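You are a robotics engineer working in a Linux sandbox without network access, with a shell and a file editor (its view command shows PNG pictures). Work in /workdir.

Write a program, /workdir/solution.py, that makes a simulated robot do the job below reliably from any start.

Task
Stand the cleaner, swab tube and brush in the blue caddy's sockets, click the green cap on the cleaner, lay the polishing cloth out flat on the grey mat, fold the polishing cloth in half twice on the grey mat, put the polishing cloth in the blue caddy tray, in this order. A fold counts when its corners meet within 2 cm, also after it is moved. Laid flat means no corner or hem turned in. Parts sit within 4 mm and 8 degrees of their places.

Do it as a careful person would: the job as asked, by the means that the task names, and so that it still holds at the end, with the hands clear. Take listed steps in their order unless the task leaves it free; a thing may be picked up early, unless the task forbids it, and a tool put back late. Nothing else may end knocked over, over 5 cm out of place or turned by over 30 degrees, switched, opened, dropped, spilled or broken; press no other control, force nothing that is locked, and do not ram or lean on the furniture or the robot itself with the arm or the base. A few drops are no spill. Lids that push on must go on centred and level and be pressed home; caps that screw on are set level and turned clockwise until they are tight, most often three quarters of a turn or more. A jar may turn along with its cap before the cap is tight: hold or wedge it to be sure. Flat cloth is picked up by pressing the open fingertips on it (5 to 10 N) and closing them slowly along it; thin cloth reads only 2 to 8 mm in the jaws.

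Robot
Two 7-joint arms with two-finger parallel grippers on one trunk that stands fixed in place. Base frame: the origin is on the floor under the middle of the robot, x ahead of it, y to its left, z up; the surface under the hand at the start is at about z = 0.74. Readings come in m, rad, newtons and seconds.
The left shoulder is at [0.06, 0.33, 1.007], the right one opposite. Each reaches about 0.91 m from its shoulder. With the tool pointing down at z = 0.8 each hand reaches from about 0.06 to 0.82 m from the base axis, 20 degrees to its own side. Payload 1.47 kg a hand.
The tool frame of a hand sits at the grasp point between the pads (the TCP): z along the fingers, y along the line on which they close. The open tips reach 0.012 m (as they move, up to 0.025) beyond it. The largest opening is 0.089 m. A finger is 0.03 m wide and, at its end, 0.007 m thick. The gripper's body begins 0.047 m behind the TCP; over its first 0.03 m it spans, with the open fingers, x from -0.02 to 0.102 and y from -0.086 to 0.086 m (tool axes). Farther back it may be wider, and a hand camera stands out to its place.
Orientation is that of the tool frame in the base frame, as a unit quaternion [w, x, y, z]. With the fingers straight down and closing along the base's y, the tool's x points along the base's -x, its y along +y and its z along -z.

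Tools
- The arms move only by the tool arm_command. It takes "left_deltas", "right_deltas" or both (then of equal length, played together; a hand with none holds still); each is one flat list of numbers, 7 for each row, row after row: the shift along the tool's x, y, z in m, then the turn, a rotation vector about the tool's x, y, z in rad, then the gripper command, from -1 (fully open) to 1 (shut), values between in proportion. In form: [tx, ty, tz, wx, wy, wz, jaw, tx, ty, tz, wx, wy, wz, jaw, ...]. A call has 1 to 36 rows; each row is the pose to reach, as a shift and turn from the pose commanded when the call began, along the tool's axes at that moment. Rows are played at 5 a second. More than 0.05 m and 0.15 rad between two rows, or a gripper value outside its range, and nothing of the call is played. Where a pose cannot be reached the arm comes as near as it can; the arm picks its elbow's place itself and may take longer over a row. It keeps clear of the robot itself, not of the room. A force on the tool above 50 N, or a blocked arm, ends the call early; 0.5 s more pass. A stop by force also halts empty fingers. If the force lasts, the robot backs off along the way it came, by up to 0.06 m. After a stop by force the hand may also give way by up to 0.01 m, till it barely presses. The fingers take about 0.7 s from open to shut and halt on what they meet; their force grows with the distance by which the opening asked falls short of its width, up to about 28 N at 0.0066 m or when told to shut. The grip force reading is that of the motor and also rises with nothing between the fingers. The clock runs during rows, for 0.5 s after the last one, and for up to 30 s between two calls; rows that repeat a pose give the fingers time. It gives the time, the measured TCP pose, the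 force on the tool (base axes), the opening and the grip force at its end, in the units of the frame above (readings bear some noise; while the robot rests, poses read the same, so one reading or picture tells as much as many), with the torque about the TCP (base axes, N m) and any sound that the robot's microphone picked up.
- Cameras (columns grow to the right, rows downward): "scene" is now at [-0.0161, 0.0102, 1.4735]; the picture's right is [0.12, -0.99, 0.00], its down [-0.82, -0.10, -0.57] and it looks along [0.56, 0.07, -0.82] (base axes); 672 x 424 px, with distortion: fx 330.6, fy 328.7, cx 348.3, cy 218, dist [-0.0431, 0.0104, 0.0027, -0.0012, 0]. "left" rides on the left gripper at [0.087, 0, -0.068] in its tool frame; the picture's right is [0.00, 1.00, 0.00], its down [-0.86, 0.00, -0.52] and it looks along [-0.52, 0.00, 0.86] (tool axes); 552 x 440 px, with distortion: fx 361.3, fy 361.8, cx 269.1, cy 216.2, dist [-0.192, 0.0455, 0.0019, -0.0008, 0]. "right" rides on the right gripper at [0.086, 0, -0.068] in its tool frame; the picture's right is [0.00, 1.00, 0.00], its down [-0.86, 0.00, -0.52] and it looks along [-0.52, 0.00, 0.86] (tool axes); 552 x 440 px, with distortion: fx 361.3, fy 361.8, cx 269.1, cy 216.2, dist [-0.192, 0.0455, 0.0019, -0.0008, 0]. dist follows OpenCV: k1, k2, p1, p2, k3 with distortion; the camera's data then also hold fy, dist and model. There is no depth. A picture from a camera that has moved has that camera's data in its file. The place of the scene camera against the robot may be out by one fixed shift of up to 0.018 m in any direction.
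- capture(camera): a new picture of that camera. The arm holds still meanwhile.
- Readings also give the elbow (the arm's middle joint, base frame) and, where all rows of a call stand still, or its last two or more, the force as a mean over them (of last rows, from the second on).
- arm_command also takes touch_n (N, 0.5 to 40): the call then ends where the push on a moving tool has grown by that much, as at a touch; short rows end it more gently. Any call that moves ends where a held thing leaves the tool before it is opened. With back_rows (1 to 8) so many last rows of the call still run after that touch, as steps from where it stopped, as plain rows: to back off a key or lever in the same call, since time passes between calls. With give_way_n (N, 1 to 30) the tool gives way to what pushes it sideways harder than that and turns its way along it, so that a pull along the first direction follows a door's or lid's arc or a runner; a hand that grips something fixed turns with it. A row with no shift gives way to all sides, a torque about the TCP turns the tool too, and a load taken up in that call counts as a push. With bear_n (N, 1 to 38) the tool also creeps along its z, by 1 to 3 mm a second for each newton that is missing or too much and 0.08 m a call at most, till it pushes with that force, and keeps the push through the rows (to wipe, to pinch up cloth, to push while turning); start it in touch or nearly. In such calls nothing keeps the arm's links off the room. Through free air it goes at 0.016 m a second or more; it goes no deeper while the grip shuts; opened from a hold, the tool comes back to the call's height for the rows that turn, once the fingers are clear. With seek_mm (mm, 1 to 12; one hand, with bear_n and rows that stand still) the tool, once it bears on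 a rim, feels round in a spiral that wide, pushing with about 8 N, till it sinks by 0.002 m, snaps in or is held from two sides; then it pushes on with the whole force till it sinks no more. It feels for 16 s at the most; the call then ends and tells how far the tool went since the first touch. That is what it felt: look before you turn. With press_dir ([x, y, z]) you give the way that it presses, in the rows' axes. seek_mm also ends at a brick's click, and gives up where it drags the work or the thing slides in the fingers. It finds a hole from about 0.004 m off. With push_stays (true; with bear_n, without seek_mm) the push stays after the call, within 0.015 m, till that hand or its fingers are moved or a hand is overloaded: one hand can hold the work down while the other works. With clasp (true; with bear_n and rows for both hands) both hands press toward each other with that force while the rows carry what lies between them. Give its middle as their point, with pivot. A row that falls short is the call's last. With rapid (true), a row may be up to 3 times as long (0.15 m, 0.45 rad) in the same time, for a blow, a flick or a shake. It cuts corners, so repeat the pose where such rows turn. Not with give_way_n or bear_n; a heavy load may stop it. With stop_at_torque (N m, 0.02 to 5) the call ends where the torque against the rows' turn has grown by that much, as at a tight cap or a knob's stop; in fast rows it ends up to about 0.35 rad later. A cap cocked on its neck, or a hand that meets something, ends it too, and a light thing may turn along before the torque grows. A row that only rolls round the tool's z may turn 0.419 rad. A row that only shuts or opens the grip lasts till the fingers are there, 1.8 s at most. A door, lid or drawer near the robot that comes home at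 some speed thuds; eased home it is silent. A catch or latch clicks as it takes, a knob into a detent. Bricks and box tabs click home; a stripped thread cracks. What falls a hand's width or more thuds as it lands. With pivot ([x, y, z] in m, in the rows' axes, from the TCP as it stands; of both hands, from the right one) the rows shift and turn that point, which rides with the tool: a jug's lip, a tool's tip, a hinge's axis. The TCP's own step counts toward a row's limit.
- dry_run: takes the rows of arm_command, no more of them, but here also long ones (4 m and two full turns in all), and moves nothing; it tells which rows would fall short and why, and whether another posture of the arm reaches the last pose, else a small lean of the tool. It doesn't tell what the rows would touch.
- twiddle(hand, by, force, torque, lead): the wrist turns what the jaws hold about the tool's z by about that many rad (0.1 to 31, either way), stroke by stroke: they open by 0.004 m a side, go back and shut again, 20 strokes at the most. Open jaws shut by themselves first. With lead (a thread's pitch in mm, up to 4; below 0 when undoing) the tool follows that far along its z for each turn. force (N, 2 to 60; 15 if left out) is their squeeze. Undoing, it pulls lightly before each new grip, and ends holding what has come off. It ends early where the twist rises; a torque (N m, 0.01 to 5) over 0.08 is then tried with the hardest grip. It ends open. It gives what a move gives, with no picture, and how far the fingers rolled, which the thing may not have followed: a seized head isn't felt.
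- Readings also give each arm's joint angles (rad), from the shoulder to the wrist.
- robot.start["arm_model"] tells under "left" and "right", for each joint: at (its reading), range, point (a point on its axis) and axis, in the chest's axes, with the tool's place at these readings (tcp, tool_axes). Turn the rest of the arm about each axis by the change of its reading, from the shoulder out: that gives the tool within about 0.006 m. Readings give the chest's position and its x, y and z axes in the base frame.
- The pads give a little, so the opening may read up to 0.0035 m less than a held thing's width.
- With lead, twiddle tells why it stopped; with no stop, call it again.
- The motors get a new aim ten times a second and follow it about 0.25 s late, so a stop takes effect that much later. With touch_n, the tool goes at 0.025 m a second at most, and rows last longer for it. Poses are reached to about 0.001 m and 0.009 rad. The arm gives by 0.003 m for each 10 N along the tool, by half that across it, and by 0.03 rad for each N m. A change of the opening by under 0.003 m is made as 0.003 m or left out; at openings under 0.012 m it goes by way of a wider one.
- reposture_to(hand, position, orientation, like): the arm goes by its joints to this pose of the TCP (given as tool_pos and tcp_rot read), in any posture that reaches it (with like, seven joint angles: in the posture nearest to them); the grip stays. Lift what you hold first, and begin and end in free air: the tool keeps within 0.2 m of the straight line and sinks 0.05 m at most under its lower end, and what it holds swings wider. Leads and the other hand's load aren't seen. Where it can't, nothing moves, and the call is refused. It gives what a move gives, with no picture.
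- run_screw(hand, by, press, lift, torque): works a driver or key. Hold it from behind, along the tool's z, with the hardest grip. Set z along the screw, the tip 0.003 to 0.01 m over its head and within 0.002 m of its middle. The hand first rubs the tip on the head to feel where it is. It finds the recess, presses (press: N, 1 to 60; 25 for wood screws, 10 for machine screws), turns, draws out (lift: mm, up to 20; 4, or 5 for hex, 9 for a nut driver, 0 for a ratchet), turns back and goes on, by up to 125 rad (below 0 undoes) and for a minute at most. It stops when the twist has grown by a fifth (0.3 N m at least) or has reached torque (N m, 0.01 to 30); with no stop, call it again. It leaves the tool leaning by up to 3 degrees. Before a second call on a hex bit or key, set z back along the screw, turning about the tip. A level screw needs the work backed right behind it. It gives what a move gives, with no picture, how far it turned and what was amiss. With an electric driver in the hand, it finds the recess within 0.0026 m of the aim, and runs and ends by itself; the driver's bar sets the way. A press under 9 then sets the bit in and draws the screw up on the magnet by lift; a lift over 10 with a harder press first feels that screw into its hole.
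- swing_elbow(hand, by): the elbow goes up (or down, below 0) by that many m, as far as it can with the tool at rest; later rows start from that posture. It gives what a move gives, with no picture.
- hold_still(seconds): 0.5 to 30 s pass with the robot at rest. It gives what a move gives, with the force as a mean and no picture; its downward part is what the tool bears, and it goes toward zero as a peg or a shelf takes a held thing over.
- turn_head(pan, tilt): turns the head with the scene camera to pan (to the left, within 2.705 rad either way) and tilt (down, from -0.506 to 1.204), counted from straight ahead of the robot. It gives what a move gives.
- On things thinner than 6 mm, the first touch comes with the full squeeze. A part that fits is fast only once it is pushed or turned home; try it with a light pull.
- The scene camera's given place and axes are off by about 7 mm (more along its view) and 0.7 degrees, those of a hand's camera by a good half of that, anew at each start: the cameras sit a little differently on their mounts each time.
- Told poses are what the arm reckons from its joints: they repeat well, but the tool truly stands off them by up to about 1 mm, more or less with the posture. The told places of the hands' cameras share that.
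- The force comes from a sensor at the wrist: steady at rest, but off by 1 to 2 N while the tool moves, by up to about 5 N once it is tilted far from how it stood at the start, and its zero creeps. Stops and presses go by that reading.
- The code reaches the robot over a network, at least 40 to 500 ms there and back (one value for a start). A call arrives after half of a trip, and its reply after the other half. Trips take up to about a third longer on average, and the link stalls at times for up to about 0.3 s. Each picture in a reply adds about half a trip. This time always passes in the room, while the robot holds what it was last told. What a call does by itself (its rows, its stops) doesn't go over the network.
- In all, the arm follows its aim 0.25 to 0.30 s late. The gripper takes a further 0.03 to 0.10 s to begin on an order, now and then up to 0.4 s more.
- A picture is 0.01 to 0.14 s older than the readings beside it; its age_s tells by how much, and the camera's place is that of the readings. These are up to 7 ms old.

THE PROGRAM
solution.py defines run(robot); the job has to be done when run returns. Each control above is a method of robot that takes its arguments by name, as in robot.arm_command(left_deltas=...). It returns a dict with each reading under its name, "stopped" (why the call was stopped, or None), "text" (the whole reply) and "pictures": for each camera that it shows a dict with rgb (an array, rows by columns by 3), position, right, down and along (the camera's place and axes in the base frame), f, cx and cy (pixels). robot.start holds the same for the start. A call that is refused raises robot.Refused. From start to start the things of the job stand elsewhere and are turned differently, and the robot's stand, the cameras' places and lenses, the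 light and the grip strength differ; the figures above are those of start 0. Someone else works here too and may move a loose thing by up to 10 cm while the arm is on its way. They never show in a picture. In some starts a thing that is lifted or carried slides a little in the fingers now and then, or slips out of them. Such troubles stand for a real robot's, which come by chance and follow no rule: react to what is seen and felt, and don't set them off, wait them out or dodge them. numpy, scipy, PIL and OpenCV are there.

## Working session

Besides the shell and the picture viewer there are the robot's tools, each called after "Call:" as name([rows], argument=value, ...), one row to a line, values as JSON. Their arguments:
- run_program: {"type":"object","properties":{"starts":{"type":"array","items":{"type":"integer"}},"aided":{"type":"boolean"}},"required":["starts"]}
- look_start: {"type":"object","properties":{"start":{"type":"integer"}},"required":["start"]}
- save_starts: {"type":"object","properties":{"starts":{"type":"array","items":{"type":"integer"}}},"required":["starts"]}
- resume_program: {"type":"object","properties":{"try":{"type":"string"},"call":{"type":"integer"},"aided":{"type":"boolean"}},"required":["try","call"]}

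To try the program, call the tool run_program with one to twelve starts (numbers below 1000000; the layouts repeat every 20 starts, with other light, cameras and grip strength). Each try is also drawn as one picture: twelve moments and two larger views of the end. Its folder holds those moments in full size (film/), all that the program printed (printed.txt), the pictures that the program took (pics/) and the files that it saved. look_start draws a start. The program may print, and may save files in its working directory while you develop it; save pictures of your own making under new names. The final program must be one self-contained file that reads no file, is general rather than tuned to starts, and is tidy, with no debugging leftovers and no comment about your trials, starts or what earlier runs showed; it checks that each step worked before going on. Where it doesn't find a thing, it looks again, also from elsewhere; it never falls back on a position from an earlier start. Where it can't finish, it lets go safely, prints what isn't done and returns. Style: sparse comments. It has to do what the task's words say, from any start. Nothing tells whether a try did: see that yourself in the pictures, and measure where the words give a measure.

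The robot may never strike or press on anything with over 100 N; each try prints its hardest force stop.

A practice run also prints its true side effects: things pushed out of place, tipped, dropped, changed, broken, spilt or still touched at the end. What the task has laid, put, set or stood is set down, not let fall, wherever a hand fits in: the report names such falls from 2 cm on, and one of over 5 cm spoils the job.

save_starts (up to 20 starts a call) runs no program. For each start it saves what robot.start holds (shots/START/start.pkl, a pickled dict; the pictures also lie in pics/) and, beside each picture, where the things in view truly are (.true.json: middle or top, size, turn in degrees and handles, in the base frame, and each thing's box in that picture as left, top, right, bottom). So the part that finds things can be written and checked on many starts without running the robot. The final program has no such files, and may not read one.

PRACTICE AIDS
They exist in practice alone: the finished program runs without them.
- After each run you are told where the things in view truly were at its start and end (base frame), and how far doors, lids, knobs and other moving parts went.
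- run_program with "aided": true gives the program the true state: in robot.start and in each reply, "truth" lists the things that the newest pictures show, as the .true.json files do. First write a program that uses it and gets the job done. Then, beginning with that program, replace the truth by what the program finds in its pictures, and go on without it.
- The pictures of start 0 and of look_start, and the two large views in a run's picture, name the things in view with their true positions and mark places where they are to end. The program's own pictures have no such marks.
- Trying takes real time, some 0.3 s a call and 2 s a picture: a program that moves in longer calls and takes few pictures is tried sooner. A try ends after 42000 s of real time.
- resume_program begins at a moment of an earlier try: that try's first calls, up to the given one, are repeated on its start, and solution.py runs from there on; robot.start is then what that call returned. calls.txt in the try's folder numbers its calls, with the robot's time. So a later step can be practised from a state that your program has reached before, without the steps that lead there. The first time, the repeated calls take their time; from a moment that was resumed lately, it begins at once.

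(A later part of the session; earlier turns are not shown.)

```bash
cd /workdir; grep -B1 "SEE tail" runs/051_start202/log.txt | grep pic | cut -c1-160; grep -A3 -B6 "STOP fell" runs/051_start209/log.txt | cut -c1-200 | head -30; grep -A1 -B4 "STOP fell" runs/051_start216/log.txt | cut -c1-200 | head -20
```

```text
[118]   pic right [[0.434, 0.16, 0.741], [0.481, 0.205, 0.742], [0.536, 0.391, 0.741], [0.459, 0.283, 0.745]] 0.37 0.776
[138]   pic right [[0.508, 0.197, 0.749], [0.471, 0.408, 0.743], [0.439, 0.231, 0.742], [0.567, 0.215, 0.741]] 0.33 0.783
[155]   pic right [[0.408, 0.113, 0.744], [0.463, 0.203, 0.747], [0.456, 0.43, 0.752], [0.618, 0.246, 0.741]] 0.41 0.779
[194]   pic right [[0.517, 0.259, 0.747], [0.549, 0.26, 0.741], [0.403, 0.235, 0.743], [0.487, 0.409, 0.747]] 0.39 0.776
[206]   pic right [[0.548, 0.246, 0.746], [0.505, 0.288, 0.746], [0.464, 0.442, 0.741], [0.571, 0.271, 0.741]] 0.28 0.785
[223]   pic right [[0.497, 0.432, 0.776], [0.425, 0.247, 0.764], [0.45, 0.229, 0.742], [0.469, 0.246, 0.771]] 0.26 0.787
[235]   pic right [[0.5, 0.431, 0.781], [0.409, 0.265, 0.752], [0.535, 0.167, 0.742], [0.475, 0.244, 0.761]] 0.3 0.792
[247]   pic right [[0.506, 0.434, 0.776], [0.366, 0.287, 0.75], [0.548, 0.157, 0.742], [0.465, 0.231, 0.756]] 0.35 0.782
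[259]   pic right [[0.374, 0.167, 0.767], [0.477, 0.241, 0.744], [0.514, 0.434, 0.766], [0.504, 0.275, 0.741]] 0.33 0.789
[276]   pic right [[0.388, 0.148, 0.763], [0.474, 0.285, 0.742], [0.527, 0.433, 0.763], [0.467, 0.309, 0.745]] 0.31 0.794
[293]   pic right [[0.554, 0.391, 0.762], [0.497, 0.203, 0.751], [0.382, 0.228, 0.744], [0.48, 0.374, 0.741]] 0.32 0.788
[309]   pic right [[0.573, 0.378, 0.76], [0.441, 0.198, 0.759], [0.493, 0.184, 0.75], [0.522, 0.312, 0.755]] 0.33 0.782
[111] ACT open
[112]   . l t238 r784 [ 0.556  0.327  0.772  3.274  0.    -0.004  0.036] w 0.0365 F [-0.3 -0.3  0.1]   
[113]   . l t243 r855 [ 0.558  0.326  0.767  3.27   0.002 -0.004  0.   ] w 0.0029 F [-0.5  0.3  7.5] {'bear_n': 8}  
[114]   . l t244 r878 [ 0.556  0.327  0.793  3.27  -0.004 -0.006  0.   ] w 0.0029 F [-0.5 -0.1  0. ]   
[114] PINCH 0 [0.0029]
[115]   . l t249 r940 [ 0.49  -0.052  1.184  3.148  0.141 -0.124  0.   ] w 0.0029 F [-0.1 -0.2 -0.4]   
[115] STOP fell short
[116]   . l t250 r953 [ 0.49  -0.053  1.184  3.146  0.14  -0.124  0.   ] w 0.0029 F [-0.1 -0.4 -0.2]   
[117]   . l t251 r966 [ 0.489 -0.053  1.184  3.146  0.14  -0.124  0.   ] w 0.0029 F [-0.1 -0.2 -0.1]   
[117] STOP fell short
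[118]   . l t256 r1038 [ 0.489  0.328  0.778  3.136 -0.004 -0.002  0.   ] w 0.0029 F [-0.4 -0.8 -0.1]   
[119]   . r t260 r1081 [ 0.491  0.039  1.108 -3.142  0.307  0.     0.089] w 0.089 F [-0.8  0.7 -0.2]   
[120]   pic right [[0.344, 0.085, 0.742], [0.457, 0.134, 0.741], [0.547, 0.3, 0.743], [0.516, 0.21, 0.741]] 0.36 0.79
[115]   . l t233 r822 [ 0.654  0.318  0.767  3.384 -0.     0.002  0.   ] w 0.0047 F [-0.5  0.   8. ] {'bear_n': 8}  
[116]   . l t235 r843 [ 0.652  0.318  0.791  3.384 -0.006  0.001  0.   ] w 0.0023 F [ 0.  -0.3  0.3]   
[116] PINCH 0 [0.0023]
[117]   . l t239 r905 [ 0.494 -0.051  1.186  3.158  0.139 -0.137  0.   ] w 0.0023 F [-0.1 -0.8 -0.1]   
[117] STOP fell short
[118]   . l t240 r918 [ 0.494 -0.05   1.186  3.158  0.139 -0.137  0.   ] w 0.0023 F [-0.1 -0.8 -0.2]   
[119]   . l t241 r931 [ 0.493 -0.052  1.186  3.156  0.141 -0.137  0.   ] w 0.0023 F [ 0.2 -0.5  0.5]   
[119] STOP fell short
[120]   . l t247 r1004 [ 0.486  0.332  0.779  3.144 -0.002 -0.     0.   ] w 0.0023 F [-0.3 -1.   0.4]   
```

```bash
cd /workdir; ls; cat final.sh build.sh; wc -l src/*.py
```

```text
__pycache__
build.sh
exp
final.sh
mk.sh
pics
rl.sh
runs
shots
solution.py
src
start0
tc.py
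ti.py
tl.py
tmp
tools_k.py
tools_m.py
tools_raw.py
tools_s.py
tools_side.py
tools_v.py
tv.py
#!/bin/bash
./build.sh > /dev/null
python - <<'P'
import re, ast
out = []
for line in open('solution.py').read().split('\n'):
    if line.rstrip().endswith('# DEV') or re.match(r'\s*log(_spread|_fold|_loc)?\(', line): continue
    out.append(re.sub(r'; log(_spread|_fold|_loc)?\(.*$', '', line))
text = '\n'.join(out).rstrip() + '\n'
ast.parse(text)
assert not re.search(r'(?<!np.)\blog\(|TRUTH|true_foot|truth|DEV|over_budget', text)
open('solution.py', 'w').write(text)
P
python -m pyflakes solution.py 2>/dev/null; wc -l solution.py; awk 'length > 125' solution.py | wc -l
#!/bin/bash
./mk.sh src/a_core.py src/b_mat.py src/c_*.py src/d_*.py src/e_*.py "$@"
  247 src/a_core.py
  110 src/b_mat.py
   73 src/c_caddy.py
  114 src/c_cloth_see.py
  132 src/c_items_see.py
  122 src/d_bench.py
  209 src/d_items.py
  414 src/e_cloth.py
  217 src/e_fold.py
   66 src/z_dev.py
 1704 total
```

```bash
cd /workdir; cat src/e_cloth.py
```

```text
# ---------------------------------------------------------------- handling the cloth

PINCH_GAP = 0.036
WRIST_TRAVEL = 2.85
WORK_LINE = 0.015


class Spot:
    """Where to pinch, and the direction of the ridge that the pinch raises."""

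    def __init__(self, xy, ridge):
        self.xy, self.ridge = np.asarray(xy, float), unit(np.asarray(ridge, float))


def edge_spot(outline, tip, way, distance):
    """On the outline this far from tip, counter-clockwise for way 1, with the ridge across the edge."""
    index = np.argmin(np.linalg.norm(outline.ring - tip, axis=1)) + way * int(1000 * distance)
    before, here, after = outline.ring[(index + np.array([-15, 0, 15])) % len(outline.ring)]
    inward = perp(unit(after - before))
    return Spot(here + 0.017 * inward, inward)


def corner_spot(outline, tip, along, way):
    """Next to a corner, with the ridge along the hem that leaves it this way if there is room for that."""
    xy = tip + 0.019 * along + 0.04 * way * perp(along)
    if outline.depth(xy + 0.018 * way * perp(along)) > 0.008:
        return Spot(xy, along)
    return edge_spot(outline, tip, way, 0.05)


def tip_spot(outline, tip):
    inward = unit(outline.ring[np.linalg.norm(outline.ring - tip, axis=1) < 0.06].mean(0) - tip)
    return Spot(tip + 0.032 * inward, inward)


class Cloth:
    """The moves that the hands make with the cloth.

    Held cloth is carried through stations (ahead, left, up, swing) in the mat's frame: the place of
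    the middle between the fingertips, and how far the held line is turned from lying across the mat.
    """

    def __init__(self, bench, caddy):
        self.bench, self.mat, self.caddy = bench, bench.mat, caddy
        self.left, self.right = bench.hands
        self.where = self.mat.point(0, 0.2)[:2]
        self.yaws, self.span, self.swing = {}, 0.0, 0.0
        self.rounds = iter(range(60))

    def view(self, hand, where, turn=0.0, slant=0.12, height=0.46):
        aim = lifted(where, self.mat.z)
        yaw = nearest_turn(self.mat.angle + np.pi + turn, hand.easy_yaw(aim))
        self.bench.alone(hand, hand.leaned(hand.viewpoint(aim, height, yaw, slant)))
        return Outline(hand.look(), where, self.mat.z + 0.001)

    def look(self, hand=None):
        for _ in range(3):
            where = self.where
            outline = self.view(hand or (self.left if self.mat.local(where)[1] > -0.15 else self.right), where)
            if not outline.corners:
                raise Unfinished("the cloth is not in sight")
            self.where = outline.centre
            if np.abs(self.where - where).max() < 0.06 and not outline.is_cut():
                break
        return outline

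    def is_clear(self, xy, yaw):
        """Whether a hand down on the table keeps off the wall, the caddy and what stands in it."""
        body = xy + np.array([[0, 0.06], [0, -0.06], [-0.04, 0], [-0.08, 0]]) @ [heading(yaw), perp(heading(yaw))]
        tall = np.array([self.caddy.socket(item) for item in Packing.ORDER])
        return (self.mat.local(xy)[0] < 0.22 and not self.caddy.covers(xy, 0.035)
                and np.linalg.norm(body[:, None] - tall, axis=-1).min() > 0.052)

    def yaws_for(self, routes):
        """Starting yaws that suit the wrists and keep the hands clear, or None.

        A hand's route is a list of places, each with a yaw that is good up to half turns.
        """
        def options(hand):
            route = routes[hand]
            for turn in np.pi * np.arange(-3, 4):
                strain = max(abs(yaw + turn - hand.easy_yaw(xy)) for xy, yaw in route)
                if strain < WRIST_TRAVEL and all(self.is_clear(xy, yaw + turn) for xy, yaw in route):
                    yield strain, np.r_[route[0][0], self.mat.z, route[0][1] + turn]
        choices = []
        for choice in itertools.product(*map(options, routes)):
            strains, poses = zip(*choice)
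            pair = poses + tuple(hand.pose for hand in self.bench.hands if hand.busy)
            apart = hands_gap(*pair) if len(pair) > 1 else 1.0
            if apart > 0.14:
                choices.append((sum(strains) - 17 * apart, [pose[3] for pose in poses]))
        return dict(zip(routes, min(choices)[1])) if choices else None

    def grips(self, spots, ends=None, swing=0.0, gap=PINCH_GAP):
        """Poses on the spots from which the hands can go through their ends, turned back by swing, or None."""
        yaws = self.yaws_for({hand: [(spot.xy, bearing(spot.ridge))] + [
            (self.mat.point(*end)[:2], bearing(spot.ridge) - swing) for end in (ends[hand] if ends else ())]
            for hand, spot in spots.items()})
        return yaws and {hand: hand.tips_at(lifted(spot.xy, self.mat.z), yaws[hand], gap, limit=0.645)
                         for hand, spot in spots.items()}

    def pair_grips(self, a, b):
        """Poses on two spots, each for the hand that suits it, or None."""
        ends = {hand: [(ahead, WORK_LINE + 0.125 * hand.side) for ahead in (self.bench.edge - 0.04, 0.07)]
                for hand in self.bench.hands}
        choices = []
        for left, right in ((a, b), (b, a)):
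            swing = nearest_turn(bearing(left.xy - right.xy) - bearing(self.mat.left), 0.0)
            poses = self.grips({self.left: left, self.right: right}, ends, swing)
            if poses and abs(swing) < 1.9:
                choices.append((abs(swing) + 6 * max(np.linalg.norm(p[4:6]) for p in poses.values()), poses))
        return min(choices, key=lambda choice: choice[0])[1] if choices else None

    def pinch(self, poses, least=HOLDING, towards=None):
        """Press the open fingertips on the cloth, close them slowly and lift a little.

        A hand that holds too little tries again, further towards the given place or the cloth's middle.
        """
        if not poses or self.bench.approach(poses, 0.008):
            log('STOP', 'pinch', bool(poses))
            return False
        hands, closing = list(poses), [1] * 7 + [0.83, 0.67, 0.5, 0.33, 0.17, 0, 0, 0]
        towards = self.where if towards is None else towards
        for attempt in range(3):
            if attempt:
                poses = {h: h.at(p, xy=p[:2] + 0.007 * unit(towards - p[:2]), gap=0.05) for h, p in poses.items()}
                self.bench.move({h: [h.at(z=p[2] + 0.006), h.at(z=p[2] + 0.008, gap=0.02), h.at(p, z=p[2] + 0.015),
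                                     h.at(p, z=p[2] + 0.006)] for h, p in poses.items()})
            self.bench.move({h: [h.at(gap=p[6] * t) for t in closing] for h, p in poses.items()}, bear_n=8)
            if any(h.width > least for h in poses):
                self.bench.move({h: [h.at(z=h.position[2] + 0.03)] for h in poses if h.width > least}, step=0.015)
            poses = {h: p for h, p in poses.items() if h.width <= least}
            if not poses:
                break
        for hand in hands:
            hand.busy = True
        log('PINCH', attempt, [h.width for h in hands])
        return not poses

    def take_up(self, swing=None):
        """Begin to carry what is pinched."""
        hands = [hand for hand in self.bench.hands if hand.busy]
        line = hands[0].tips[:2] - hands[-1].tips[:2]
        self.span = np.linalg.norm(line)
        self.swing = nearest_turn(bearing(line) - bearing(self.mat.left), 0.0) if swing is None else swing
        self.yaws = {hand: hand.pose[3] - self.swing for hand in hands}
        return self.mat.local((hands[0].tips + hands[-1].tips) / 2)

    def carry(self, *stations, step=0.04, **options):
        def pose(hand, ahead, left, up, swing):
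            aside = hand.side * self.span / 2 * perp(heading(self.mat.angle + swing))
            return hand.tips_at(self.mat.point(ahead, left, up) + lifted(aside, 0), self.yaws[hand] + swing, 0.0)
        stop = self.bench.move({h: [pose(h, *s) for s in stations] for h in self.yaws}, step=step, **options)
        if stop and not options:
            log('STOP', stop)
            self.bench.move({h: [pose(h, *stations[-1])] for h in self.yaws}, step=step)

    def hoist(self, left, up):
        """Lift the cloth with both hands until it hangs across the mat, and pull it taut."""
        start, end = np.r_[self.take_up(), 0.03, self.swing], np.array([-0.1, left, up, 0.0])
        self.span = min(self.span - 0.012, 0.26)
        self.carry(*[np.r_[start + (end - start) * t] + [0, 0, 0.25 * up * np.sin(np.pi * t), 0]
                     for t in (0.2, 0.4, 0.6, 0.8, 1)])
        self.span = 0.42
        self.carry(end, step=0.008, touch_n=2.2)
        self.span = np.linalg.norm(self.left.tips - self.right.tips) - 0.007
        log('SPAN', self.span, self.left.width, self.right.width)

    def comb(self, left, hang, up, *onwards):
        """Hang the cloth in front of the table and draw it up over the edge, which straightens its hem."""
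        edge = self.bench.edge
        self.carry((edge - 0.042, left, hang + 0.04, 0), (edge - 0.042, left, up, 0))
        self.carry((edge + 0.018, left, 0.87 * up, 0), *onwards, step=0.025)

    def lay(self, left, hang, end):
        self.comb(left, hang, 0.55 * hang, (end - 0.15, left, 0.2 * hang, 0), (end - 0.03, left, 0.013, 0), (end, left, 0.004, 0))

    def release(self, gap=0.04):
        hands = [hand for hand in self.bench.hands if hand.busy]
        if hands:
            self.bench.move({h: [h.at(gap=gap * t) for t in (0.25, 0.5, 0.75, 1, 1)]
                             + [h.at(gap=gap, z=h.position[2] + 0.02)] for h in hands})
        for hand in hands:
            hand.busy = False

    def plough(self, strokes):
        """Turn flaps out: one finger pins the cloth behind the flap while the other opens against it.

        A stroke is the flap's edge, the direction and the flap's length.
        """
        def pose(hand, gap, up, glide=0.0):
            edge, way, _ = strokes[hand]
            middle = lifted(edge + (gap / 2 - 0.026 + glide) * way, self.mat.z + up + 0.015 * gap)
            return hand.tips_at(middle, yaws[hand], gap, 0.03 * way, 0.645)
        yaws = self.yaws_for({hand: [(edge + run * way, bearing(perp(way))) for run in (-0.02, 2 * length - 0.03)]
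                              for hand, (edge, way, length) in strokes.items()})
        if not yaws or self.bench.approach({h: pose(h, 0.012, 0) for h in strokes}, 0.006):
            log('STOP', 'plough', yaws)
            return
        self.bench.move({h: [h.pose] * 8 for h in strokes}, bear_n=4)
        low = {h: h.position[2] - pose(h, 0.012, 0)[2] - 0.0012 for h in strokes}; log('LOW', low.values())
        self.bench.move({h: [pose(h, gap, low[h]) for gap in np.r_[0.012, np.linspace(0.012, OPEN, 22), OPEN]] for h in strokes})
        self.bench.move({h: [pose(h, OPEN, low[h] + 0.003), *[pose(h, OPEN, low[h] + up, max(0.025, 2 * length - 0.06))
                                                              for up in (0.003, 0.03)]]
                         for h, (_, _, length) in strokes.items()}, step=0.012)

    def press(self, lines, drop=0.0, waits=0):
        """Slide each hand's shut fingers along its line, down from this height, and wait at its end."""
        def pose(hand, k, up, gap=0.0):
            return hand.tips_at(lifted(lines[hand][k], self.mat.z + up), yaws[hand], gap, limit=0.645)
        for turn in (np.pi / 2, 0.0):
            yaws = self.yaws_for({hand: [(xy, self.mat.angle + turn) for xy in line] for hand, line in lines.items()})
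            if yaws:
                break
        if not yaws or self.bench.approach({h: pose(h, 0, drop) for h in lines}, 0.008):
            log('STOP', 'press', yaws)
            return
        self.bench.move({h: [*[pose(h, 0, drop + up) for up in (0.003, 0, 0)], pose(h, 1, 0)] for h in lines}, step=0.01)
        for _ in range(waits):
            self.bench.call("hold_still", seconds=30)
        self.bench.move({h: [pose(h, 1, 0.006), *[pose(h, 1, up, 0.02) for up in (0.008, 0.008, 0.04)]] for h in lines})


class Spreading(Cloth):
    """From a heap to a flat square."""

    def draw_out(self, grip):
        """Hang the cloth from one spot and lay it out at full length. The left hand keeps hold."""
        if not self.pinch(grip):
            return False
        self.take_up(self.left.pose[3] - nearest_turn(self.mat.angle, self.left.easy_yaw(self.mat.centre), np.pi))
        here = self.mat.local(self.left.tips)
        self.carry((*here, 0.3, self.swing), (-0.03, -0.12, 0.43, 0), (-0.03, -0.12, 0.43, 0))
        self.carry((-0.03, -0.12, 0.4, 0), (-0.03, -0.07, 0.365, 0), (-0.03, 0.26, 0.03, 0), (-0.03, 0.29, 0.015, 0), step=0.025)
        self.where = self.mat.point(-0.03, 0.05)[:2]
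        return self.left.width > HOLDING

    def head_grips(self, outline, by_corner):
        """Poses in which the left hand can take the cloth by an end, the likeliest first."""
        corners = [c for c in outline.corners if c.square and min(c.lengths) > 0.07 and by_corner]
        spots = [corner_spot(outline, c.tip, c.edges[0], 1) for c in sorted(corners, key=lambda c: -min(c.lengths))]
        tips = sorted(outline.ring[::10], key=lambda tip: -np.linalg.norm(tip - outline.centre))
        # Taken by the same ends again it would fall alike; what hung lowest lies nearest and is a corner.
        if by_corner and outline.area > 0.034:
            tips.sort(key=lambda tip: tip @ self.mat.ahead)
        grips = [self.grips({self.left: spot}) for spot in spots + [tip_spot(outline, tip) for tip in tips]]
        return [grip for grip in grips if grip and np.linalg.norm(grip[self.left][4:6]) < 0.1]

    def tail_spot(self, outline, head):
        """A point on the edge some way from the end opposite head, well off the line between the two."""
        tail = outline.farthest(head)
        corner = outline.corner_near(tail, 0.02)
        options = [edge_spot(outline, tail, 1 - 2 * k, distance) for k in (0, 1)
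                   for distance in np.arange(0.06, max(corner.lengths[k] - 0.02 if corner else 0, 0.125), 0.01)]
        options = [spot for spot in options if np.linalg.norm(spot.xy - head) > 0.2]
        return max(options, default=tip_spot(outline, tail),
                   key=lambda s: abs((s.xy - head) @ perp(unit(tail - head))) + 0.25 * np.linalg.norm(s.xy - tail))

    def open_up(self, grip):
        """Lay the cloth so that its lowest corners come out."""
        if self.draw_out(grip):
            outline = self.view(self.right, self.mat.point(-0.02, 0.0)[:2]); log('SEE tail')
            ends = {self.right: [(ahead, -0.09) for ahead in (self.bench.edge - 0.04, 0.1)]}
            if outline.corners and self.pinch(self.grips({self.right: self.tail_spot(outline, self.left.tips[:2])}, ends)):
                self.hoist(0.04, 0.33)
                self.lay(0.04, 0.26, 0.1)
                self.where = self.mat.point(0.0, 0.04)[:2]
        self.release()

    def lay_by_edge(self, grips):
        """Hang the cloth from two spots on one hem and lay it on the mat. Returns whether they were taken."""
        taken = self.pinch(grips)
        if taken:
            self.hoist(WORK_LINE, 0.31)
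            self.lay(WORK_LINE, 0.27, 0.068)
            self.where = self.mat.point(-0.03, WORK_LINE)[:2]
        self.release()
        return taken

    def edge_grips(self, outline):
        """Poses in which both hands can take a hem, the likeliest first."""
        pairs = []
        for a, b in sorted(outline.hems(), key=self.hem_cost):
            along = unit(b.tip - a.tip)
            pairs.append((corner_spot(outline, a.tip, along, 1), corner_spot(outline, b.tip, -along, -1)))
        edges = [(c, k) for c in outline.corners for k in (0, 1)
                 if 70 < c.angle < 115 and c.blunt < 0.02 and c.lengths[k] > 0.2]
        for corner, k in sorted(edges, key=lambda e: -min(e[0].lengths[e[1]], 0.27) + 3 * e[0].blunt):
            along, way = unit(corner.ends[k] - corner.tip), 1 - 2 * k
            pairs.append((corner_spot(outline, corner.tip, along, way),
                          edge_spot(outline, corner.tip, way, min(corner.lengths[k] - 0.015, 0.25))))
        (short, long), (right, _, _, left) = outline.size(), outline.quad()
        if outline.area < 0.045:
            pairs = []
        # Of a doubled cloth the pinches take the top layer alone, and that opens it.
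        if 0.135 < short < 0.205 and outline.area > 0.8 * short * long and np.linalg.norm(right - left) > 0.19:
            along = unit(right - left)
            pairs.insert(0, (corner_spot(outline, left, along, 1), corner_spot(outline, right, -along, -1)))
        return [grips for grips in itertools.starmap(self.pair_grips, pairs) if grips]

    def hem_cost(self, hem):
        a, b = hem
        far = max(min(np.linalg.norm(c.tip - h.shoulder[:2]) for h in self.bench.hands) for c in hem)
        return (1 - abs(self.mat.left @ unit(a.tip - b.tip)) + 60 * max(a.blunt, b.blunt)
                + (perp(b.tip - a.tip) @ self.mat.ahead < -0.2) + 20 * max(far - 0.7, 0) + (abs(a.angle - 90) + abs(b.angle - 90)) / 100)

    def turned_in(self, outline, hem):
        """Where the two corners opposite this hem should be, for those that are not there."""
        a, b = hem
        inward = perp(unit(b.tip - a.tip))
        missing = []
        for corner, k in ((a, 1), (b, 0)):
            side = unit(corner.ends[k] - corner.tip) if corner.lengths[k] > 0.12 else inward
            place = corner.tip + (CLOTH_SIDE - 0.005) * unit(side if side @ inward > 0.95 else inward)
            found = outline.corner_near(place, 0.035)
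            if not (found and found.angle < 108 and found.blunt < 0.008
                    and np.linalg.norm(found.tip - corner.tip) > CLOTH_SIDE - 0.024):
                missing.append(place)
        return missing

    def turn_out(self, outline, hem, missing):
        a, b = sorted((hem[0].tip, hem[1].tip), key=lambda tip: -tip @ self.mat.left)
        inward = perp(unit(hem[1].tip - hem[0].tip))

        def stroke(place, way):
            length = 0.001 * next((k for k in range(90) if outline.depth(place - 0.001 * k * way) > 0), 90)
            flap = min(length, 0.046) if len(missing) == 2 else length
            return place - (length + flap) * way, way, flap
        if len(missing) == 1:
            place, = missing
            hand = self.left if self.mat.local(place)[1] > 0 else self.right
            self.plough({hand: stroke(place, unit(place - (a + b) / 2 - CLOTH_SIDE / 2 * inward))})
            return
        log('LIP')
        self.plough({hand: stroke(tip + 0.035 * hand.side * unit(b - a) + 0.293 * inward, inward)
                     for hand, tip in zip(self.bench.hands, (a, b))})

    def corner_lines(self, outline, insets):
        """Lines for both hands along the diagonals, at the far and at the near corners."""
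        tips = outline.quad()
        return [{hand: [tips[k] + inset * unit(outline.centre - tips[k]) for inset in insets]
                 for hand, k in zip(self.bench.hands, pair)} for pair in ((2, 1), (3, 0))]

    def smooth(self, outline):
        """Draw the wrinkles out along the near and the far hem."""
        for lines in self.corner_lines(outline, (0.045, 0.022))[::-1]:
            self.press(lines)

    def uncurl(self, outline):
        """Hold the corners down until they stay down."""
        for lines, waits in zip(self.corner_lines(outline, (0.024, 0.008)), (1, 2)):
            self.press(lines, 0.025, waits)

    def shift(self, outline):
        """Slide the cloth to the middle of the mat, and square to it."""
        tips = self.mat.local(outline.quad())
        middle, side = tips.mean(0), unit(tips[2] + tips[3] - tips[0] - tips[1])
        lead = np.clip(-4 * middle[0], -0.08, 0.08)
        self.press({hand: (self.mat.point(*middle + 0.125 * hand.side * side - lead * perp(side))[:2],
                           self.mat.point(lead, WORK_LINE + 0.127 * hand.side)[:2]) for hand in self.bench.hands})
        self.where = self.mat.centre

    def is_square(self, outline):
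        tips = outline.quad()
        corners = [outline.corner_near(tip, 0.012) for tip in tips]
        return (all(c and c.angle < 108 and c.blunt < 0.008 for c in corners)
                and np.linalg.norm(tips - np.roll(tips, 1, 0), axis=1).min() > CLOTH_SIDE - 0.02)

    def spread(self):
        wiped = smoothed = shifted = uncurled = failed = opened = 0
        laid_from = 0.0
        for _ in self.rounds:
            outline = self.look()
            grips = self.edge_grips(outline)
            log_spread(self, outline, grips)
            share = outline.area / CLOTH_SIDE ** 2
            flat = self.is_square(outline) and share > (0.92 if smoothed else 0.935)
            overhang = np.abs(self.mat.local(outline.ring)).max() - MAT_SIDE / 2
            placed = overhang < (0.015 if shifted else 0.003)
            if flat and placed and uncurled:
                return outline
            if over_budget(): break  # DEV
            hem = min(outline.hems(), key=lambda h: len(self.turned_in(outline, h)) + 0.1 * self.hem_cost(h), default=None)
            nearly = hem and share > 0.72
            missing = self.turned_in(outline, hem) if nearly else []
            if flat and not placed and shifted < 3:
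                shifted += 1; log('ACT shift')
                self.shift(outline)
            elif not uncurled and (flat or smoothed and nearly and not missing):
                uncurled += 1; log('ACT uncurl')
                self.uncurl(outline)
            elif missing and wiped < 2:
                wiped += 1; log('ACT wipe', missing)
                self.turn_out(outline, hem, missing)
            elif nearly and not missing and not smoothed:
                smoothed += 1; log('ACT smooth')
                self.smooth(outline)
            elif grips and failed < 2 and (nearly or outline.area > laid_from + 0.004):
                log('ACT hem', failed)
                if self.lay_by_edge(grips[failed % len(grips)]):
                    wiped = smoothed = shifted = uncurled = failed = 0
                    laid_from = outline.area
                else:
                    failed += 1
            else:
                wiped = smoothed = shifted = uncurled = failed = laid_from = 0; log('ACT open')
                opened += 1
                heads = self.head_grips(outline, opened % 3 > 0)
                if not heads:
                    break
                self.open_up(heads[0])
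        raise Unfinished("the cloth is not laid flat")
```

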